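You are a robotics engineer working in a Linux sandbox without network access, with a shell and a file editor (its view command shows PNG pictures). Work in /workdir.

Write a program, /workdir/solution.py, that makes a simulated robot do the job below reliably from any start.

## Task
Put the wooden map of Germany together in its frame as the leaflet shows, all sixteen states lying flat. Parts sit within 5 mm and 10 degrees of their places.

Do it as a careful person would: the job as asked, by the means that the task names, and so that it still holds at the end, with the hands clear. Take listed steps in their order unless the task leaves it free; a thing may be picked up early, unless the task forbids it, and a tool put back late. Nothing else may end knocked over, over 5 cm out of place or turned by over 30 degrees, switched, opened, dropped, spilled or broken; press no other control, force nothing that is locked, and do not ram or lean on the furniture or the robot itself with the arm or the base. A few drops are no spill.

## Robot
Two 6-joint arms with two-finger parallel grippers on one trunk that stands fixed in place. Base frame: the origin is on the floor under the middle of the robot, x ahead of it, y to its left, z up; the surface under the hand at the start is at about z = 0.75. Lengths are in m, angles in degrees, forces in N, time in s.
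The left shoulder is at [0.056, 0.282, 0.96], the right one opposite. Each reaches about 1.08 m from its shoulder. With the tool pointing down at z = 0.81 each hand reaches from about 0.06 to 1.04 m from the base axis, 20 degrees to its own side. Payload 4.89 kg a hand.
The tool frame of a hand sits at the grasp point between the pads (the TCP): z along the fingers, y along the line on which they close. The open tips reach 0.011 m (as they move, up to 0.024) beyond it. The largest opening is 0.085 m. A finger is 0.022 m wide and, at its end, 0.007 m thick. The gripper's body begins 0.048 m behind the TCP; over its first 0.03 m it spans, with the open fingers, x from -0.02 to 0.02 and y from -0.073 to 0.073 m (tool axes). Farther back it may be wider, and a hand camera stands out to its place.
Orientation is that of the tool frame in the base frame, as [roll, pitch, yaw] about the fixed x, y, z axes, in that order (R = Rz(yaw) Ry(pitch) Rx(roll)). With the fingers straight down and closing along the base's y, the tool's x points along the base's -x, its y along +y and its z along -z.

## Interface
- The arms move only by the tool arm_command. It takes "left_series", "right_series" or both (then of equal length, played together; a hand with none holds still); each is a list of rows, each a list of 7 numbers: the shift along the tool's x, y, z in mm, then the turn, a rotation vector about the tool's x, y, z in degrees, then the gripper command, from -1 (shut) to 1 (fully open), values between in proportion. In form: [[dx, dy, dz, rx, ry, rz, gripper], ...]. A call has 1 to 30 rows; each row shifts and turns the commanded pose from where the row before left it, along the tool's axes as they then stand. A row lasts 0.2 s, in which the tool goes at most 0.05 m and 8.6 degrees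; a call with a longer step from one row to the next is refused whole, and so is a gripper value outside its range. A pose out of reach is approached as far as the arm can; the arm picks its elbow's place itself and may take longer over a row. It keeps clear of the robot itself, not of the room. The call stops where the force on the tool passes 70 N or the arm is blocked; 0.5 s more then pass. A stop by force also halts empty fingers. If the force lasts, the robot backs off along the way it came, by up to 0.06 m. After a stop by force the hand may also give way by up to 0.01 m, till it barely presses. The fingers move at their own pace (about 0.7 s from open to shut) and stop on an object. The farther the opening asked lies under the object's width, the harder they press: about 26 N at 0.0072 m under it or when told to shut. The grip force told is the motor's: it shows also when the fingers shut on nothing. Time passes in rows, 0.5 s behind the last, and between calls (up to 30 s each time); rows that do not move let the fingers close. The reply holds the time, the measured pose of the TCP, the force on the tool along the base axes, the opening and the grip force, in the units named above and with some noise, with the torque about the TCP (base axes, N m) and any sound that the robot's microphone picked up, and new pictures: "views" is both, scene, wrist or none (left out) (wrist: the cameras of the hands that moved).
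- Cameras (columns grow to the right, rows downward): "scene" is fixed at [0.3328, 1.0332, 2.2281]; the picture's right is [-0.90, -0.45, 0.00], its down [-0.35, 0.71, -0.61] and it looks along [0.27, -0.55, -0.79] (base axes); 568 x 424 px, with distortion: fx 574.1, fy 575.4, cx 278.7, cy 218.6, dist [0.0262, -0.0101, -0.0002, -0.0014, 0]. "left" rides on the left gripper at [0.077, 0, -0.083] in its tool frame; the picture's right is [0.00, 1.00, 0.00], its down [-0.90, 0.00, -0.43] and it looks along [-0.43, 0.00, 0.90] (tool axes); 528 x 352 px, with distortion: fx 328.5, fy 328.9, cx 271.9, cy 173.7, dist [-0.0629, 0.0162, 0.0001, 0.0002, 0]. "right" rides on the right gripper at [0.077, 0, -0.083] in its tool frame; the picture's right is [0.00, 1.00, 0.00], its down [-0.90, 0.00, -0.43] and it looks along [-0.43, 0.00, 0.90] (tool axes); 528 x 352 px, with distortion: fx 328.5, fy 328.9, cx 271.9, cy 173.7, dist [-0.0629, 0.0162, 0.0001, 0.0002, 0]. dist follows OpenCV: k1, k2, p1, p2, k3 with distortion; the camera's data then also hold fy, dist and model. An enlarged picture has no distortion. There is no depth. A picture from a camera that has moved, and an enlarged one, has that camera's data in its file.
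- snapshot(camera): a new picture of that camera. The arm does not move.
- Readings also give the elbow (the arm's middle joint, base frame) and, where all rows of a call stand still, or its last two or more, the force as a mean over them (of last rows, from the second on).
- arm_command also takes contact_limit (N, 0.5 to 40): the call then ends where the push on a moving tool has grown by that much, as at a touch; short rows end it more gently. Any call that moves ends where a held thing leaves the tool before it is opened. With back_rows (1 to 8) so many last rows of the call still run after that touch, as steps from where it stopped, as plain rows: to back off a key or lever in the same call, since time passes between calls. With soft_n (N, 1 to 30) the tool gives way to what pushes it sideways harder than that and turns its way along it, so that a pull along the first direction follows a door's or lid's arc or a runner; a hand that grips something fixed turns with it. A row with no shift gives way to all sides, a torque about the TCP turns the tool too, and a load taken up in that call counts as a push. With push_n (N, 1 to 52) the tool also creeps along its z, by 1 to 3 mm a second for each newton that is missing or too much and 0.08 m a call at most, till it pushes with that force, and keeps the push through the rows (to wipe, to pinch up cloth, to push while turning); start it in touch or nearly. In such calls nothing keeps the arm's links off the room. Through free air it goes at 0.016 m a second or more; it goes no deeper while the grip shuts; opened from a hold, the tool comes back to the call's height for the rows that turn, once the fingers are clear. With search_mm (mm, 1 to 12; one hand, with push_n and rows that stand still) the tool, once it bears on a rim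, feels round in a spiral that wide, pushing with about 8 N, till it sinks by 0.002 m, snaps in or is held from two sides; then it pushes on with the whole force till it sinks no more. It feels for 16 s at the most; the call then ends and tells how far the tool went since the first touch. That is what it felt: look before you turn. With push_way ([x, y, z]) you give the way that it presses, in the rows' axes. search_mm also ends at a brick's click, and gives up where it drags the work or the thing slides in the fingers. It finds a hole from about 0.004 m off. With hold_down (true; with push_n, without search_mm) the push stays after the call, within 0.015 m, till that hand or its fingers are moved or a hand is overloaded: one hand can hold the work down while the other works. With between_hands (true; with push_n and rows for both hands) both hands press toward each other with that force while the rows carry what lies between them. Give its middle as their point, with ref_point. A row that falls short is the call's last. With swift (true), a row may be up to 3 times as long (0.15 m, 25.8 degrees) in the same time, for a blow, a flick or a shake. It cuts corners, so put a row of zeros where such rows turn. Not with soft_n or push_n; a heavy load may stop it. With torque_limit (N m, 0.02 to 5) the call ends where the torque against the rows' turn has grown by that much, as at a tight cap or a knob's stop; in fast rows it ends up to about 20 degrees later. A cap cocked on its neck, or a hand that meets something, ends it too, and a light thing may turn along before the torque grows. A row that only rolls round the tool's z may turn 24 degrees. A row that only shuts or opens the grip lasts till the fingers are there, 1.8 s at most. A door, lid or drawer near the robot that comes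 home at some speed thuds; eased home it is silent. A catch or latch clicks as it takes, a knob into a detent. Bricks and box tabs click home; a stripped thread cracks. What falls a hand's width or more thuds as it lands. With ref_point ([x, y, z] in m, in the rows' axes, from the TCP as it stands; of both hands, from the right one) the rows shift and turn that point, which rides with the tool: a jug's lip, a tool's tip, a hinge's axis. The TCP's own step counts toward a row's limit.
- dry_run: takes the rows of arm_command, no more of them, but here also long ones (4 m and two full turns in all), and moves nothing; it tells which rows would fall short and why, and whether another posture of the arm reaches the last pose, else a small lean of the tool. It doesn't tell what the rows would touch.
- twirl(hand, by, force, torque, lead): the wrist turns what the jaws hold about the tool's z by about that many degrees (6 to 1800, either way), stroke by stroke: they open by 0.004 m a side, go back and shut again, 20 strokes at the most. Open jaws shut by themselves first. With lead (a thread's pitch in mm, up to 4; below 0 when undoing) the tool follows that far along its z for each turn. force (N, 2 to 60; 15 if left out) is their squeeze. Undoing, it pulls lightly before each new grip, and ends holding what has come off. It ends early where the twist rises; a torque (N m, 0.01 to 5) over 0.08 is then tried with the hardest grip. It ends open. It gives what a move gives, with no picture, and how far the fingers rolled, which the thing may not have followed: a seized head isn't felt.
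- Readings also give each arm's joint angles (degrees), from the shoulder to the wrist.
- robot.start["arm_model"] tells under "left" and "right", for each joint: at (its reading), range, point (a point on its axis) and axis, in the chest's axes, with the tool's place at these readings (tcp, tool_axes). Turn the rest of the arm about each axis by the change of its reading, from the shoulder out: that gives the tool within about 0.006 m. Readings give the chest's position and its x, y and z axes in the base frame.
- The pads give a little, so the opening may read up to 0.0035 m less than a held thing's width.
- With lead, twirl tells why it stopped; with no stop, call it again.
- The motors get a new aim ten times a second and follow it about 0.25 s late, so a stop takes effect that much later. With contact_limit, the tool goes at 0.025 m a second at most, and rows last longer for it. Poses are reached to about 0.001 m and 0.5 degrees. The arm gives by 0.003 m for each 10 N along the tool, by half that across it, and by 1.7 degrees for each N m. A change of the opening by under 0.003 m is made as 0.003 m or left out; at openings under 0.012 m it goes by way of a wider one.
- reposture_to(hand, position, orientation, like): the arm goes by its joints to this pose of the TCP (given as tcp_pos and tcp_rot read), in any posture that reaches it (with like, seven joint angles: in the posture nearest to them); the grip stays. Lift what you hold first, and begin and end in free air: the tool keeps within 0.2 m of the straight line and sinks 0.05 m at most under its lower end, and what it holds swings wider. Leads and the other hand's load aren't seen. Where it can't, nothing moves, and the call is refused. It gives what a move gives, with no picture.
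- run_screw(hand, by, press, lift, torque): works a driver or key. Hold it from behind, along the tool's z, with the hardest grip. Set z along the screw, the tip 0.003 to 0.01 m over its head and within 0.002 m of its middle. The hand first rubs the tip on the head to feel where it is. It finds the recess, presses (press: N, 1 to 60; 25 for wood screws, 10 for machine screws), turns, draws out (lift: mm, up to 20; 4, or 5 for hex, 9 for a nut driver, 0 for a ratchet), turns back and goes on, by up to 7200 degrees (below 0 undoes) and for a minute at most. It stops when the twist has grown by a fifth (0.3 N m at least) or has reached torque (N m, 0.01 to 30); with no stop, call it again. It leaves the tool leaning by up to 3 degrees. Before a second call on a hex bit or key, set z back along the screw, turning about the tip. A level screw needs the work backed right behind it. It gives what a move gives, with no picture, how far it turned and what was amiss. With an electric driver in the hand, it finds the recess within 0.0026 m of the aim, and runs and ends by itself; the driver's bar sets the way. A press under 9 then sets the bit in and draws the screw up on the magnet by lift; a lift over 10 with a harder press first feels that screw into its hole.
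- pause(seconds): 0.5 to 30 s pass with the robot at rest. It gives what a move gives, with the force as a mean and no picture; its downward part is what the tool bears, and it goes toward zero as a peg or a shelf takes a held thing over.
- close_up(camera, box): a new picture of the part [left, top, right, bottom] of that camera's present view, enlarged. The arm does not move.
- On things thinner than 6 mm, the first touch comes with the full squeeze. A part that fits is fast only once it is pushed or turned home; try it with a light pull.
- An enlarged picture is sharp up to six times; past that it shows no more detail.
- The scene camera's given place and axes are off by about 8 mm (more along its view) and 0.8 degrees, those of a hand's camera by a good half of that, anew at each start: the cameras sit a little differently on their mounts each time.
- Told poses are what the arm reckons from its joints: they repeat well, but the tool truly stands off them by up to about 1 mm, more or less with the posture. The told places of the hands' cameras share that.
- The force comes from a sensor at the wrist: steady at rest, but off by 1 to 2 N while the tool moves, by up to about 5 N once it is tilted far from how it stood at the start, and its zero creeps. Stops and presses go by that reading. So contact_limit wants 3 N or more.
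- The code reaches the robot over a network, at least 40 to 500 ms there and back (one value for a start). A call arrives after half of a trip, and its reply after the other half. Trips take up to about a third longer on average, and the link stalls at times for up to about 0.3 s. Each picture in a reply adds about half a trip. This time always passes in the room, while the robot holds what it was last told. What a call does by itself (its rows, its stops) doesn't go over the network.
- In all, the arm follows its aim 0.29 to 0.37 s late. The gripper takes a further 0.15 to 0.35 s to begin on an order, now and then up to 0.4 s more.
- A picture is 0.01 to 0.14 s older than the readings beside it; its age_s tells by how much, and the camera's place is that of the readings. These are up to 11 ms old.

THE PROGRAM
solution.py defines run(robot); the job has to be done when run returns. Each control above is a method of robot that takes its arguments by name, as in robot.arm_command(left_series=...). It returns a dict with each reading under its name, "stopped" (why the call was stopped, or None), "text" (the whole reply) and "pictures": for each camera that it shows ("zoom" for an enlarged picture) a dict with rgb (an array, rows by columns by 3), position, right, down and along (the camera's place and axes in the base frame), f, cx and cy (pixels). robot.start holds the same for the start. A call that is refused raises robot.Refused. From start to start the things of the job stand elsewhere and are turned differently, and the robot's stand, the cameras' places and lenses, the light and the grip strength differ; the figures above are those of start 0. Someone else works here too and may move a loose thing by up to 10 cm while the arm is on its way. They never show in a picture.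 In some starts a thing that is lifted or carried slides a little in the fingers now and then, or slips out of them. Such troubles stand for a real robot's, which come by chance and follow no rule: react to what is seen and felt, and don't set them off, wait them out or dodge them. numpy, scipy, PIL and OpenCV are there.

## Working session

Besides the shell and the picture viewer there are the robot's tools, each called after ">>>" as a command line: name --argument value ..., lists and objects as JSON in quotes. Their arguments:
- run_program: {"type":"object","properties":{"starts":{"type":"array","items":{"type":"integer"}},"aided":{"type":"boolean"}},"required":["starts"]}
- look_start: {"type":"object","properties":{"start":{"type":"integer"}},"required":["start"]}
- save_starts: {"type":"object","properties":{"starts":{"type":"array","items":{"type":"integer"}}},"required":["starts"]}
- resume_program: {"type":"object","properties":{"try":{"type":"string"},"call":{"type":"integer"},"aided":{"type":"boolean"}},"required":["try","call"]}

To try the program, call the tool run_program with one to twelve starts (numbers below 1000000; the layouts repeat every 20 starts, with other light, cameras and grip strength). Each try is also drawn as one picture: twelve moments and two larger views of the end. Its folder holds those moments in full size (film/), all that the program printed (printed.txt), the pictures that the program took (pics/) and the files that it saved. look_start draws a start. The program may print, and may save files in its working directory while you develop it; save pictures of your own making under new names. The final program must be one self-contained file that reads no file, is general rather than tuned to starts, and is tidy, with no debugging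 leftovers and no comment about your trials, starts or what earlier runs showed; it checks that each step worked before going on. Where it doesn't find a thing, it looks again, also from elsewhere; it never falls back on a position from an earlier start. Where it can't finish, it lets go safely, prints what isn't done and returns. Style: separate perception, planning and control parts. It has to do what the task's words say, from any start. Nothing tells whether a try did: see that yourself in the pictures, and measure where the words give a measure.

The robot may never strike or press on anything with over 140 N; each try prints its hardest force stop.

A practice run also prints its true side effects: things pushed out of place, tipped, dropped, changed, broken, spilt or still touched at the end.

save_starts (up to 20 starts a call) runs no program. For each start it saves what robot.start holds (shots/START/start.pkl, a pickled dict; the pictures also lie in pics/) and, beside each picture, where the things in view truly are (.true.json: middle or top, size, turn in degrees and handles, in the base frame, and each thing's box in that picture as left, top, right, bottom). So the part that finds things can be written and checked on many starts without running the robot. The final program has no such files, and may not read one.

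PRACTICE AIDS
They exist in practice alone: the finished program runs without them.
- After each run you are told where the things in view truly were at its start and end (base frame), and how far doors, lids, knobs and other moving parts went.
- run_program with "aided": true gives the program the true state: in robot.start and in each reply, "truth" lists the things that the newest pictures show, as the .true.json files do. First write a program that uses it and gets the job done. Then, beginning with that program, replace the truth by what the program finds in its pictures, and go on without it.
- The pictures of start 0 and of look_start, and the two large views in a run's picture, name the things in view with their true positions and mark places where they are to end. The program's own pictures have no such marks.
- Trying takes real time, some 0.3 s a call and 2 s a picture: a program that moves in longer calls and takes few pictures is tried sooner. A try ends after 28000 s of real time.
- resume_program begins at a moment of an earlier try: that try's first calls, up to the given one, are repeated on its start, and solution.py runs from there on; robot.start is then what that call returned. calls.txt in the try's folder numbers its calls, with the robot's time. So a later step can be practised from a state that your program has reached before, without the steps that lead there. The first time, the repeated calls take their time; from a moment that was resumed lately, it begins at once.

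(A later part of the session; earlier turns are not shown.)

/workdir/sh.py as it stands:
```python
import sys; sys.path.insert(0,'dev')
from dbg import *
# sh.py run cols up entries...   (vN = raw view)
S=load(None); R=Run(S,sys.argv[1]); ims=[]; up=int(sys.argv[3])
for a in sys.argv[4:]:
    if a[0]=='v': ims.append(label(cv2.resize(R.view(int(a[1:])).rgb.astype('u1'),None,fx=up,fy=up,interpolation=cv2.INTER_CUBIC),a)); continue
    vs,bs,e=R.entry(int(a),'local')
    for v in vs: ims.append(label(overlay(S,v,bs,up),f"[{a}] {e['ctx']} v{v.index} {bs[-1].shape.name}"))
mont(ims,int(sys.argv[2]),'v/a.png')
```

```bash
cd /workdir && python3 sh.py 012_start211 2 2 v68 v70 v77 v81; cp v/a.png v/b.png; python3 sh.py 012_start205 2 2 v115 v118 v124 v126;  awk '/^== Bav/{f=1} /^== Rhine/{f=0} f' runs/012_start205/dev.txt | cut -c1-200 | grep -v "align" | head -56
```

```text
== Bavaria left cost 0.9 tilt -0 heading 27->-36 direct True t=497.9 cpu=27
  [59] lying v99 Bavaria sup 1.00/271 cred 1.00 at [625.0, 313.0, 753.8] -22.5 lean 0.1 moved [-0.3, 0.4, 0.3]
      sink 20.0 went [-0.2, 0.0, -20.5] left -0.5 F [-0.4, 0.2, 0.2] op 25.9
  [60] held v100 Bavaria sup 0.91/238 slid [-1.07, -0.35, -0.09] [0.0, -0.0, 0.1] off [0.7, 0.7, 38.4, -0.1, -0.0, 0.1]
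     [61] register v100 frame 0.99/311 [1.1, 0.1, -0.4, 0.1, -0.0, 0.0] nb 1.0 0.9
  [62] held v101 Bavaria sup 0.95/239 slid [0.57, -0.02, 0.24] [0.1, -0.0, -0.0] off [-0.8, -0.1, 9.8, -0.1, 0.0, 0.1]
     [63] register v101 frame 1.00/257 [-0.3, -0.1, -0.2, -0.1, 0.0, -0.0] nb 1.0
      sink 13.7 went [0.5, -0.3, -10.6] left 3.1 F [-0.6, 0.2, 0.5] op 12.1
     [64] register v102 frame 0.98/284 [0.2, -0.1, 0.3, 0.1, 0.0, 0.0] nb 1.0 1.0 0.9
  [65] check v102 Bavaria sup 1.00/267 off [0.0, 0.4, 0.2, 0.1, -0.2, 0.2]
== Baden-Wuerttemberg left cost 1.0 tilt -0 heading -40->34 direct True t=527.9 cpu=28
  [66] lying v103 Baden-Wuer sup 0.87/178 cred 0.87 at [839.3, 284.9, 753.9] -160.3 lean 0.1 moved [-0.4, 0.2, 0.2]
      sink 20.0 went [-0.1, 0.2, -16.7] left 3.3 F [-0.5, -0.1, 0.9] op 25.6
  [67] held v104 Baden-Wuer sup 0.80/142 slid [0.51, -0.62, 0.12] [0.9, -0.2, 0.6] off [0.4, -0.9, 38.1, 0.7, -0.7, -1.1]
     [68] register v104 frame 0.98/216 [-0.2, 0.3, -0.1, 0.0, 0.0, -0.0] nb 1.0 0.9 1.0 0.9
  [69] held v105 Baden-Wuer sup 0.82/141 slid [0.19, 0.09, 0.11] [-0.6, 0.2, -0.3] off [-0.3, -0.7, 9.7, -0.5, 0.4, 0.2]
     [70] register v105 frame 0.98/183 [-0.0, -0.1, -0.1, -0.0, -0.0, -0.0] nb 1.0 1.0 1.0
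      sink 12.6 went [0.5, -0.2, -9.2] left 3.4 F [-0.6, -0.3, 0.4] op 11.5
     [71] register v106 frame 0.95/173 [0.2, -0.0, -0.1, 0.0, 0.1, 0.0] nb 1.0 1.0 0.9 1.0 0.9
  [72] check v106 Baden-Wuer sup 0.88/176 off [0.2, 0.5, -0.1, 0.3, -0.4, 0.4]
== Saarland left cost 2.6 tilt -0 heading 77->64 direct True t=557.8 cpu=29
  [73] lying v107 Saarland sup 1.00/95 cred 1.00 at [732.8, 340.2, 753.8] -73.6 lean 0.0 moved [0.1, 0.3, -0.1]
      sink 20.0 went [0.4, -0.2, -19.7] left 0.3 F [-0.6, -0.1, -0.1] op 26.5
  [74] held v108 Saarland sup 1.00/58 slid [-0.26, -0.49, 0.0] [-0.1, 0.0, -0.7] off [-0.3, 1.1, 38.1, -0.0, 0.1, 0.7]
     [75] register v108 frame 0.99/203 [-0.6, -0.1, 0.1, -0.0, -0.0, 0.0] nb 1.0 1.0 1.0 0.8 0.8
  [76] held v110 Saarland sup 0.96/56 slid [-0.02, -0.2, -0.01] [-0.0, 0.0, -0.3] off [-0.2, 0.4, 9.3, -0.0, 0.1, 0.5]
     [77] register v110 frame 0.94/172 [0.1, 0.1, 0.1, 0.0, -0.0, -0.0] nb 1.0 1.0 0.7 0.8
      sink 12.5 went [-0.1, -0.6, -9.4] left 3.1 F [-0.5, -0.1, 0.3] op 12.1
     [78] register v112 frame 0.96/196 [-0.0, -0.1, -0.2, -0.0, -0.0, 0.0] nb 1.0 1.0 1.0 0.8 0.8
  [79] check v112 Saarland sup 0.97/187 off [0.3, 0.1, -0.6, -0.1, 0.3, -0.4]
```

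View /workdir/v/b.png

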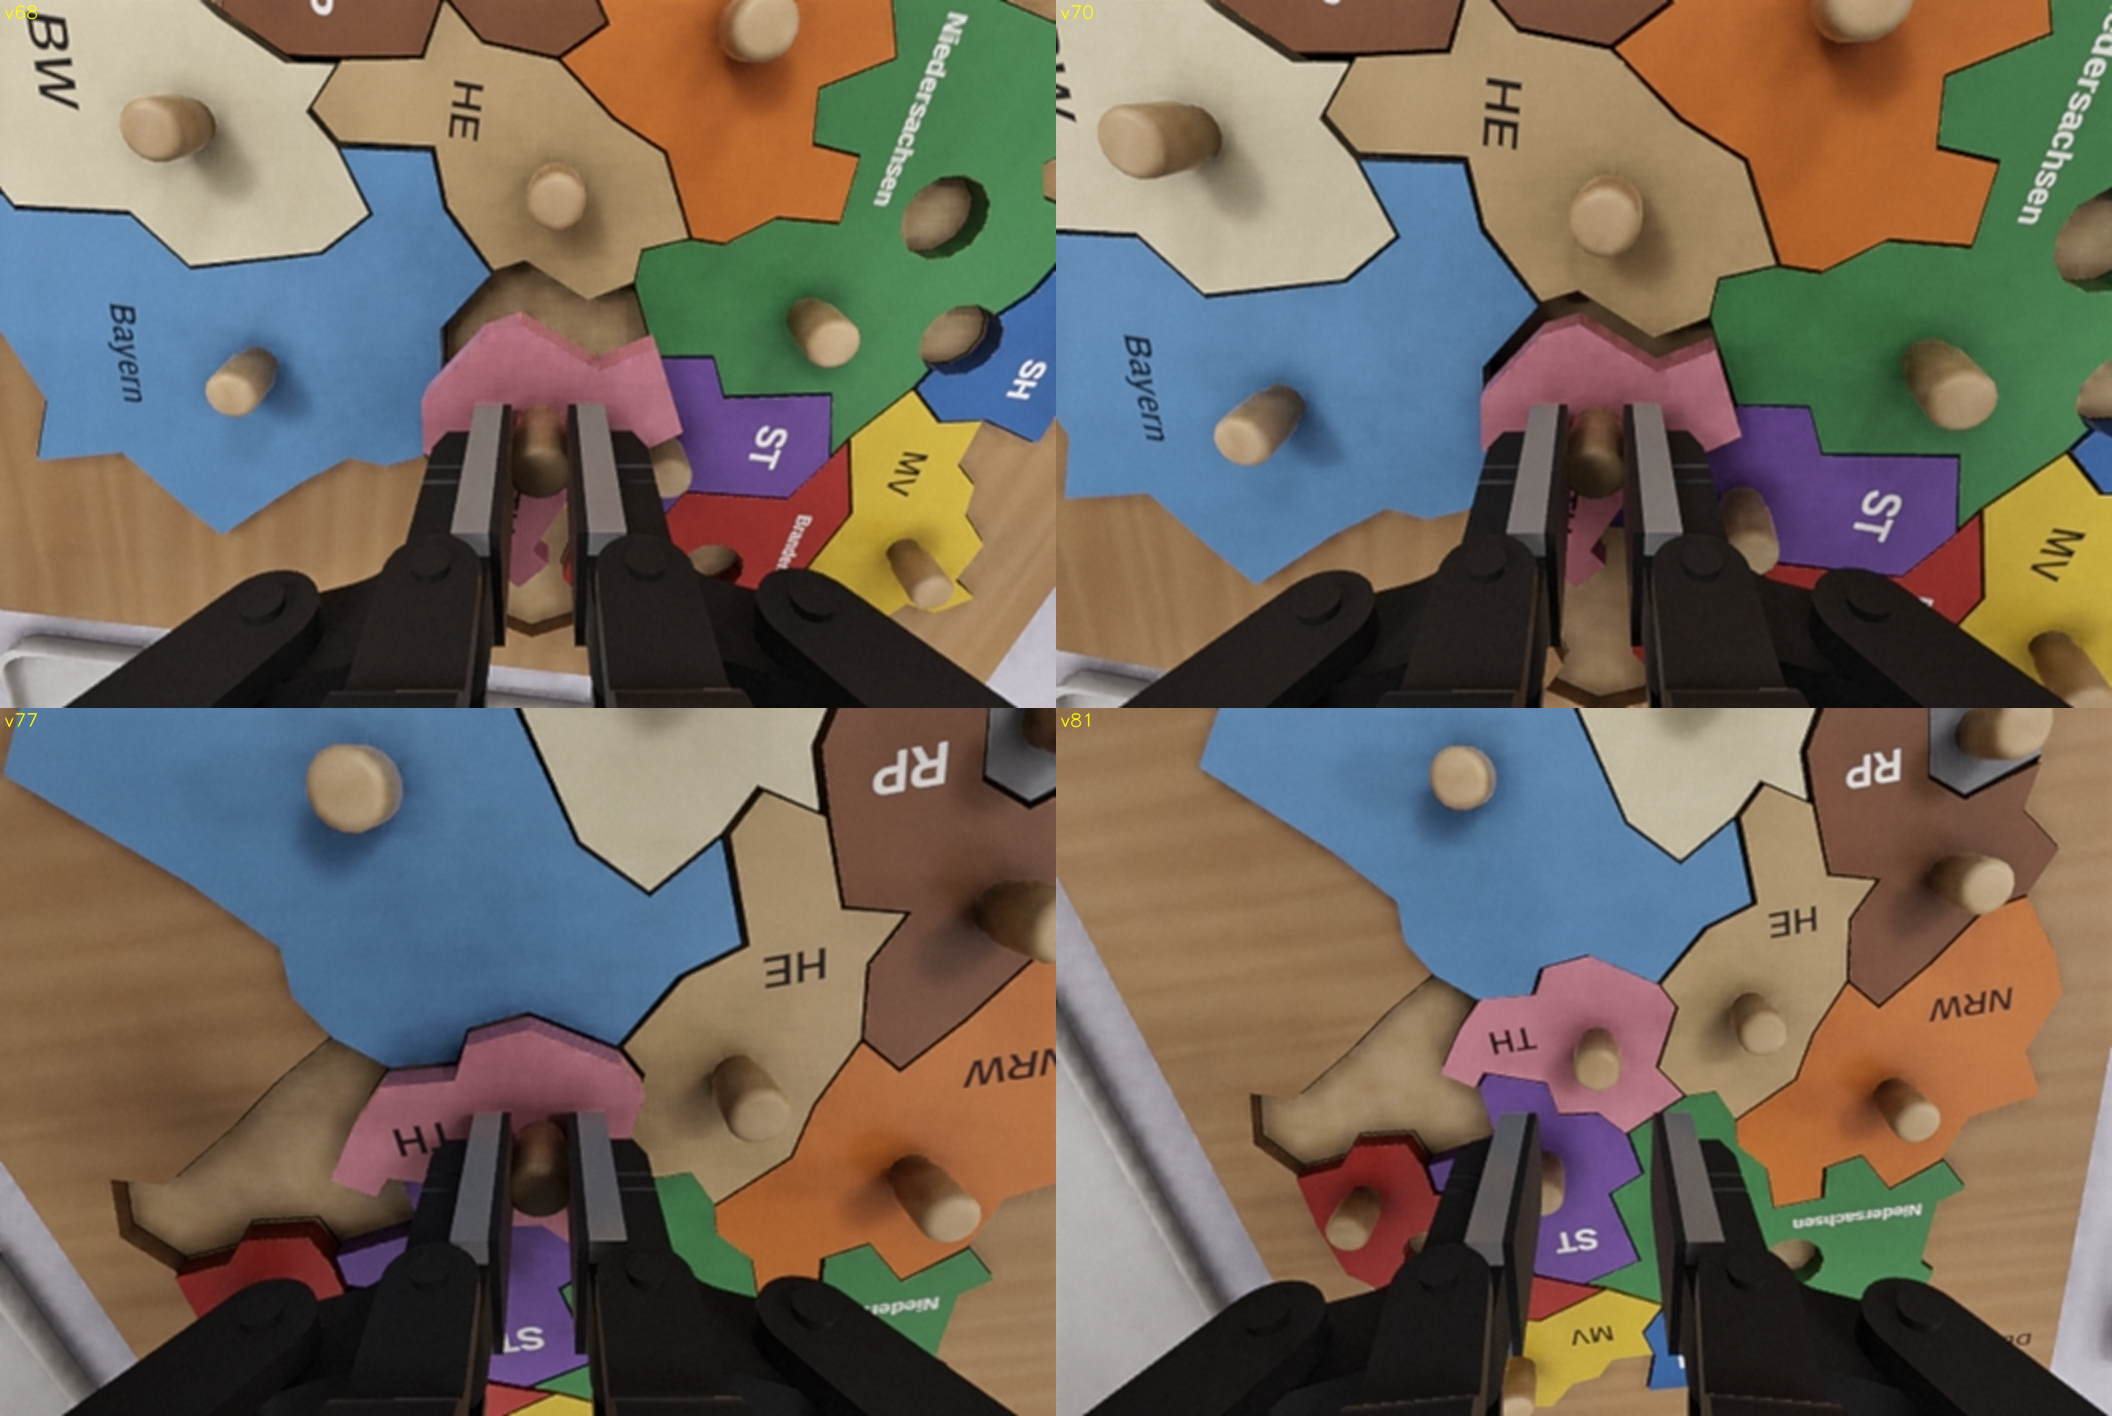

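View /workdir/v/a.png

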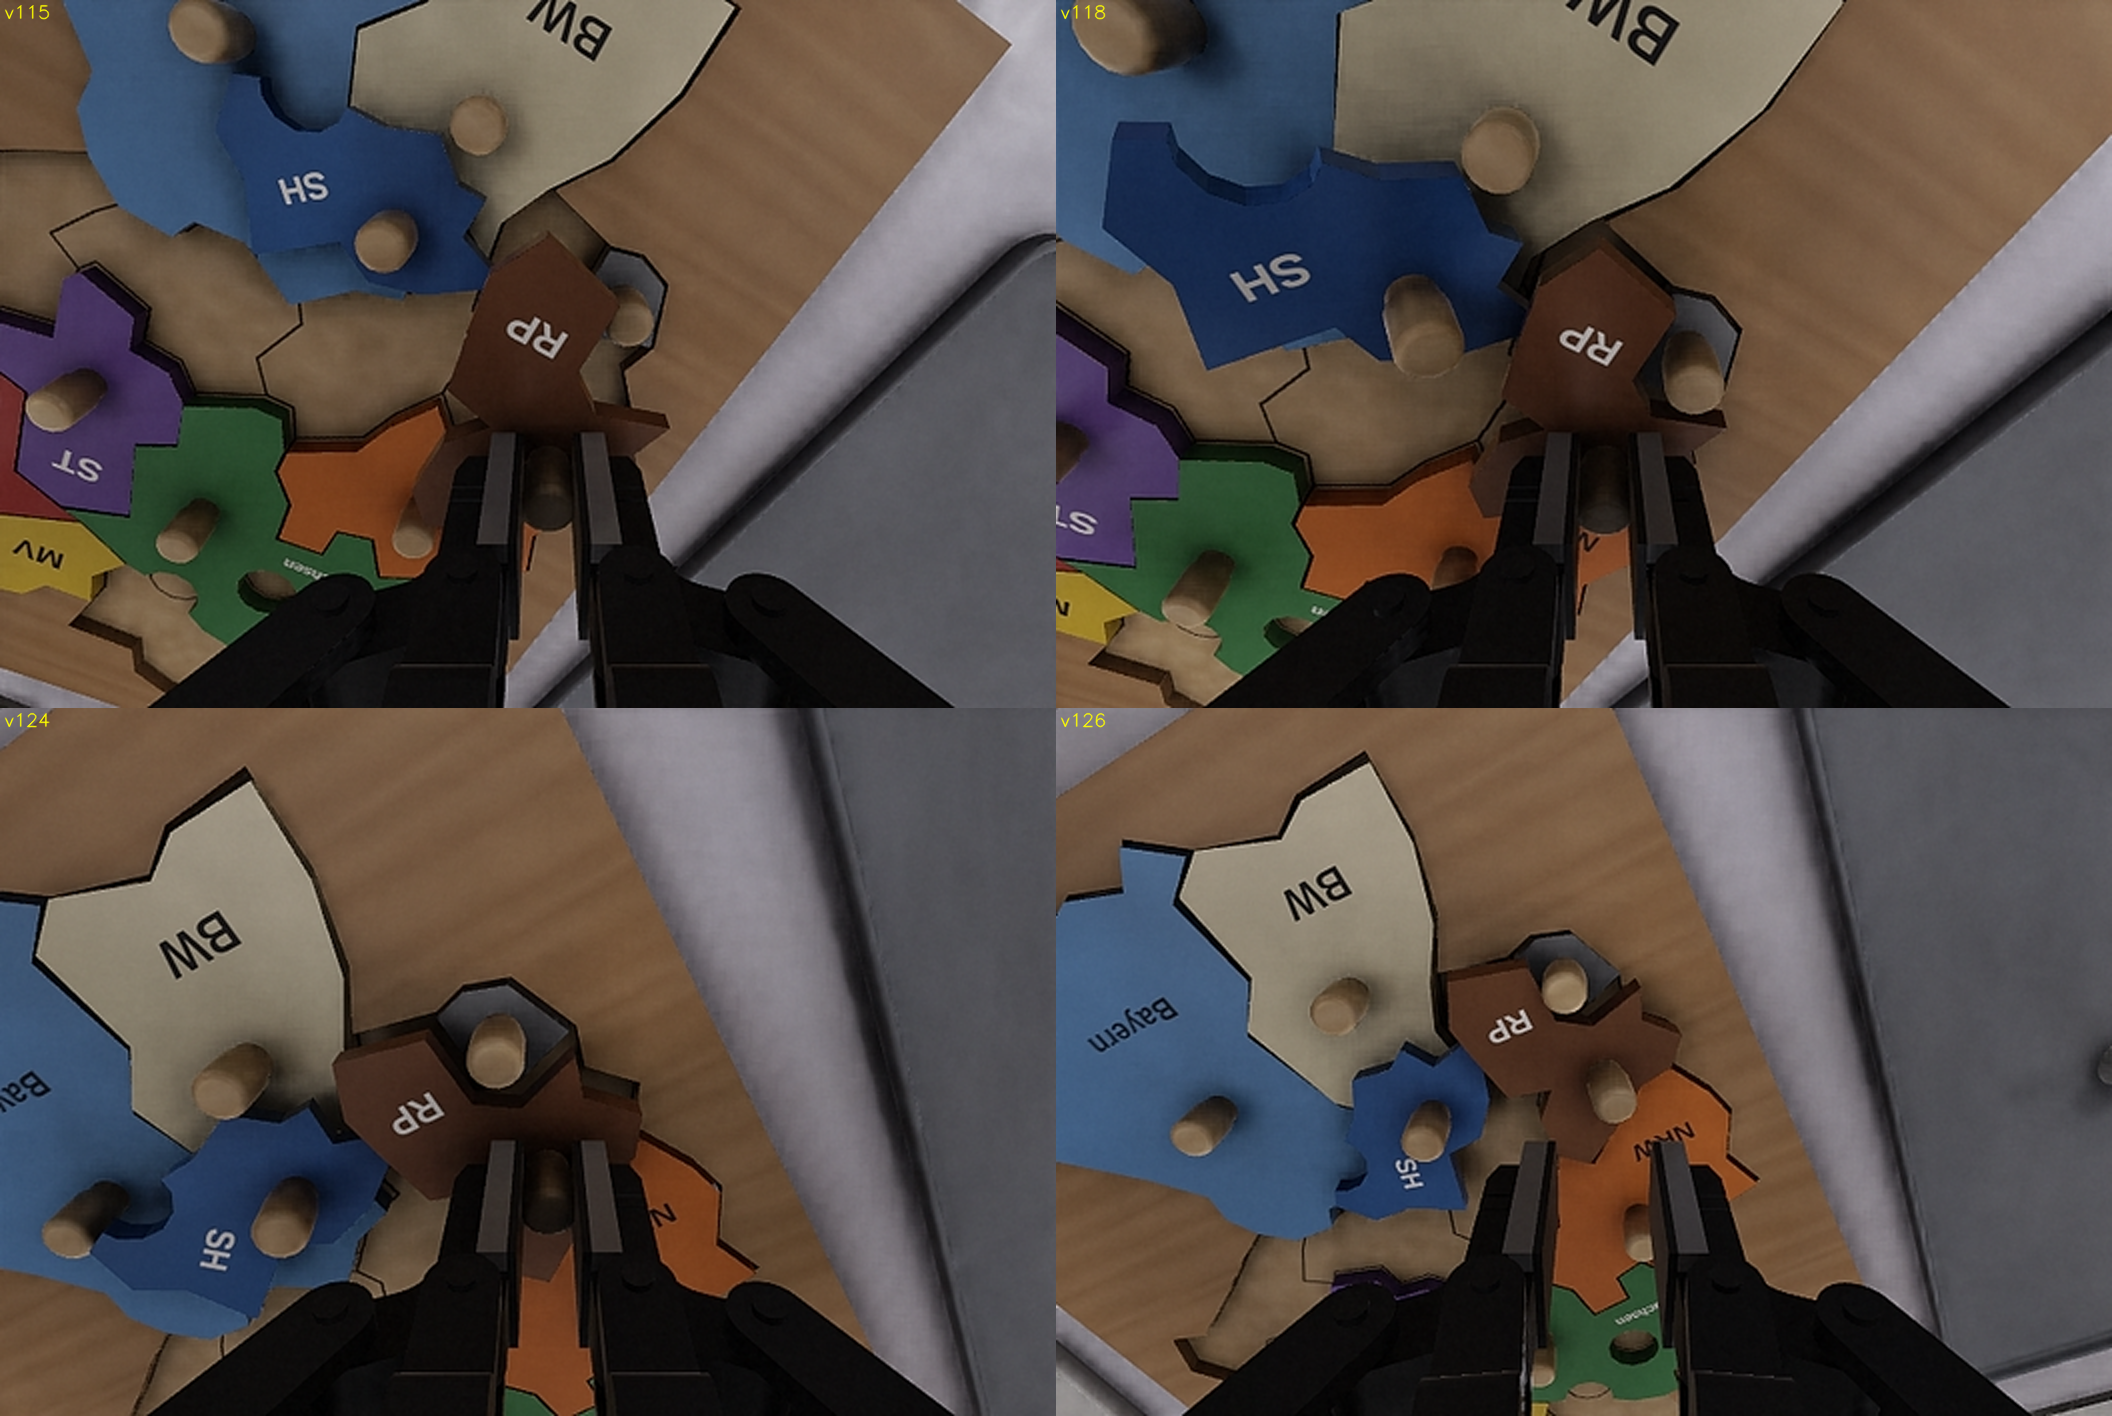

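```bash
cd /workdir && awk '/^== Schles/{f=1} /^== Bav/{f=0} f' runs/012_start205/dev.txt | cut -c1-170 | grep -v "align\|^recognise" | head -20; grep -c "" runs/012_start205/dev.txt; python3 sh.py 012_start205 2 2 v41 v42 v43 v103
```

```text
== Schleswig-Holstein left cost 1.4 tilt -0 heading -4->24 direct True t=243.3 cpu=12
  [42] lying v43 Schleswig- sup 1.00/131 cred 1.00 at [808.1, 374.8, 753.5] -114.4 lean 0.2 moved [-0.4, 0.0, 0.3]
      sink 20.0 went [0.0, -0.1, -20.5] left -0.5 F [-0.4, 0.6, -0.2] op 25.6
  !! follow: stopped in row 6 (left hand): the held thing left the tool; the commanded pose is now the measured one t=263.4 at [822.0, 190.0, 830.0] op 0.0
  !! move: stopped in row 6 (left hand): the held thing left the tool; the commanded pose is now the measured one t=263.4 at [822.0, 190.0, 830.0] op 0.0
  !! carry: stopped in row 6 (left hand): the held thing left the tool; the commanded pose is now the measured one t=263.4
  [43] lying v45 Schleswig- sup 0.58/112 cred 0.58 at [840.6, 248.0, 756.2] -121.7 lean 0.2 moved [-0.6, -0.7, 1.9]
  [44] lying v46 Schleswig- sup 0.58/113 cred 0.58 at [840.7, 248.0, 756.0] -121.6 lean 0.1 moved [-0.8, -0.2, 2.0]
  [45] lying v47 Schleswig- sup 0.57/111 cred 0.57 at [840.0, 247.5, 758.6] -121.6 lean 0.2 moved [0.5, 0.1, -1.7]
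  [46] lying v48 Schleswig- sup 0.54/112 cred 0.54 at [840.0, 247.7, 758.4] -121.6 lean 0.2 moved [0.5, 0.4, -1.8]
  [47] lying v50 Schleswig- sup 0.75/131 cred 0.75 at [840.6, 248.4, 763.0] -120.5 lean 0.4 moved [-0.2, -0.8, 3.5]
== Schleswig-Holstein left cost 1.7 tilt -0 heading -81->-46 direct True t=274.5 cpu=13
  [48] lying v51 Schleswig- sup 0.50/105 cred 0.50 at [840.3, 245.9, 758.9] -124.7 lean 0.5 moved [-0.3, -2.5, -4.1]
  !! take: it is not where it was t=280.0
  [49] lying v53 Schleswig- sup 0.59/131 cred 0.59 at [840.1, 248.5, 760.2] -122.1 lean 0.1 moved [-1.1, 0.1, 6.1]
  [50] lying v54 Schleswig- sup 0.62/131 cred 0.62 at [839.7, 248.5, 761.8] -122.3 lean 0.1 moved [0.1, -0.1, -0.3]
  [51] lying v56 Schleswig- sup 0.64/131 cred 0.64 at [840.8, 248.3, 757.0] -122.3 lean 0.1 moved [-0.0, 0.1, 1.4]
  [52] lying v57 Schleswig- sup 0.69/131 cred 0.69 at [840.9, 248.3, 757.5] -122.3 lean 0.1 moved [-0.0, -0.1, -1.0]
  [53] lying v59 Schleswig- sup 0.55/121 cred 0.55 at [836.8, 248.0, 767.0] -122.1 lean 0.5 moved [-1.2, -0.2, 3.3]
  [54] lying v61 Schleswig- sup 0.63/131 cred 0.63 at [840.7, 248.2, 757.5] -121.8 lean 0.2 moved [-0.0, -0.4, 0.1]
919
```

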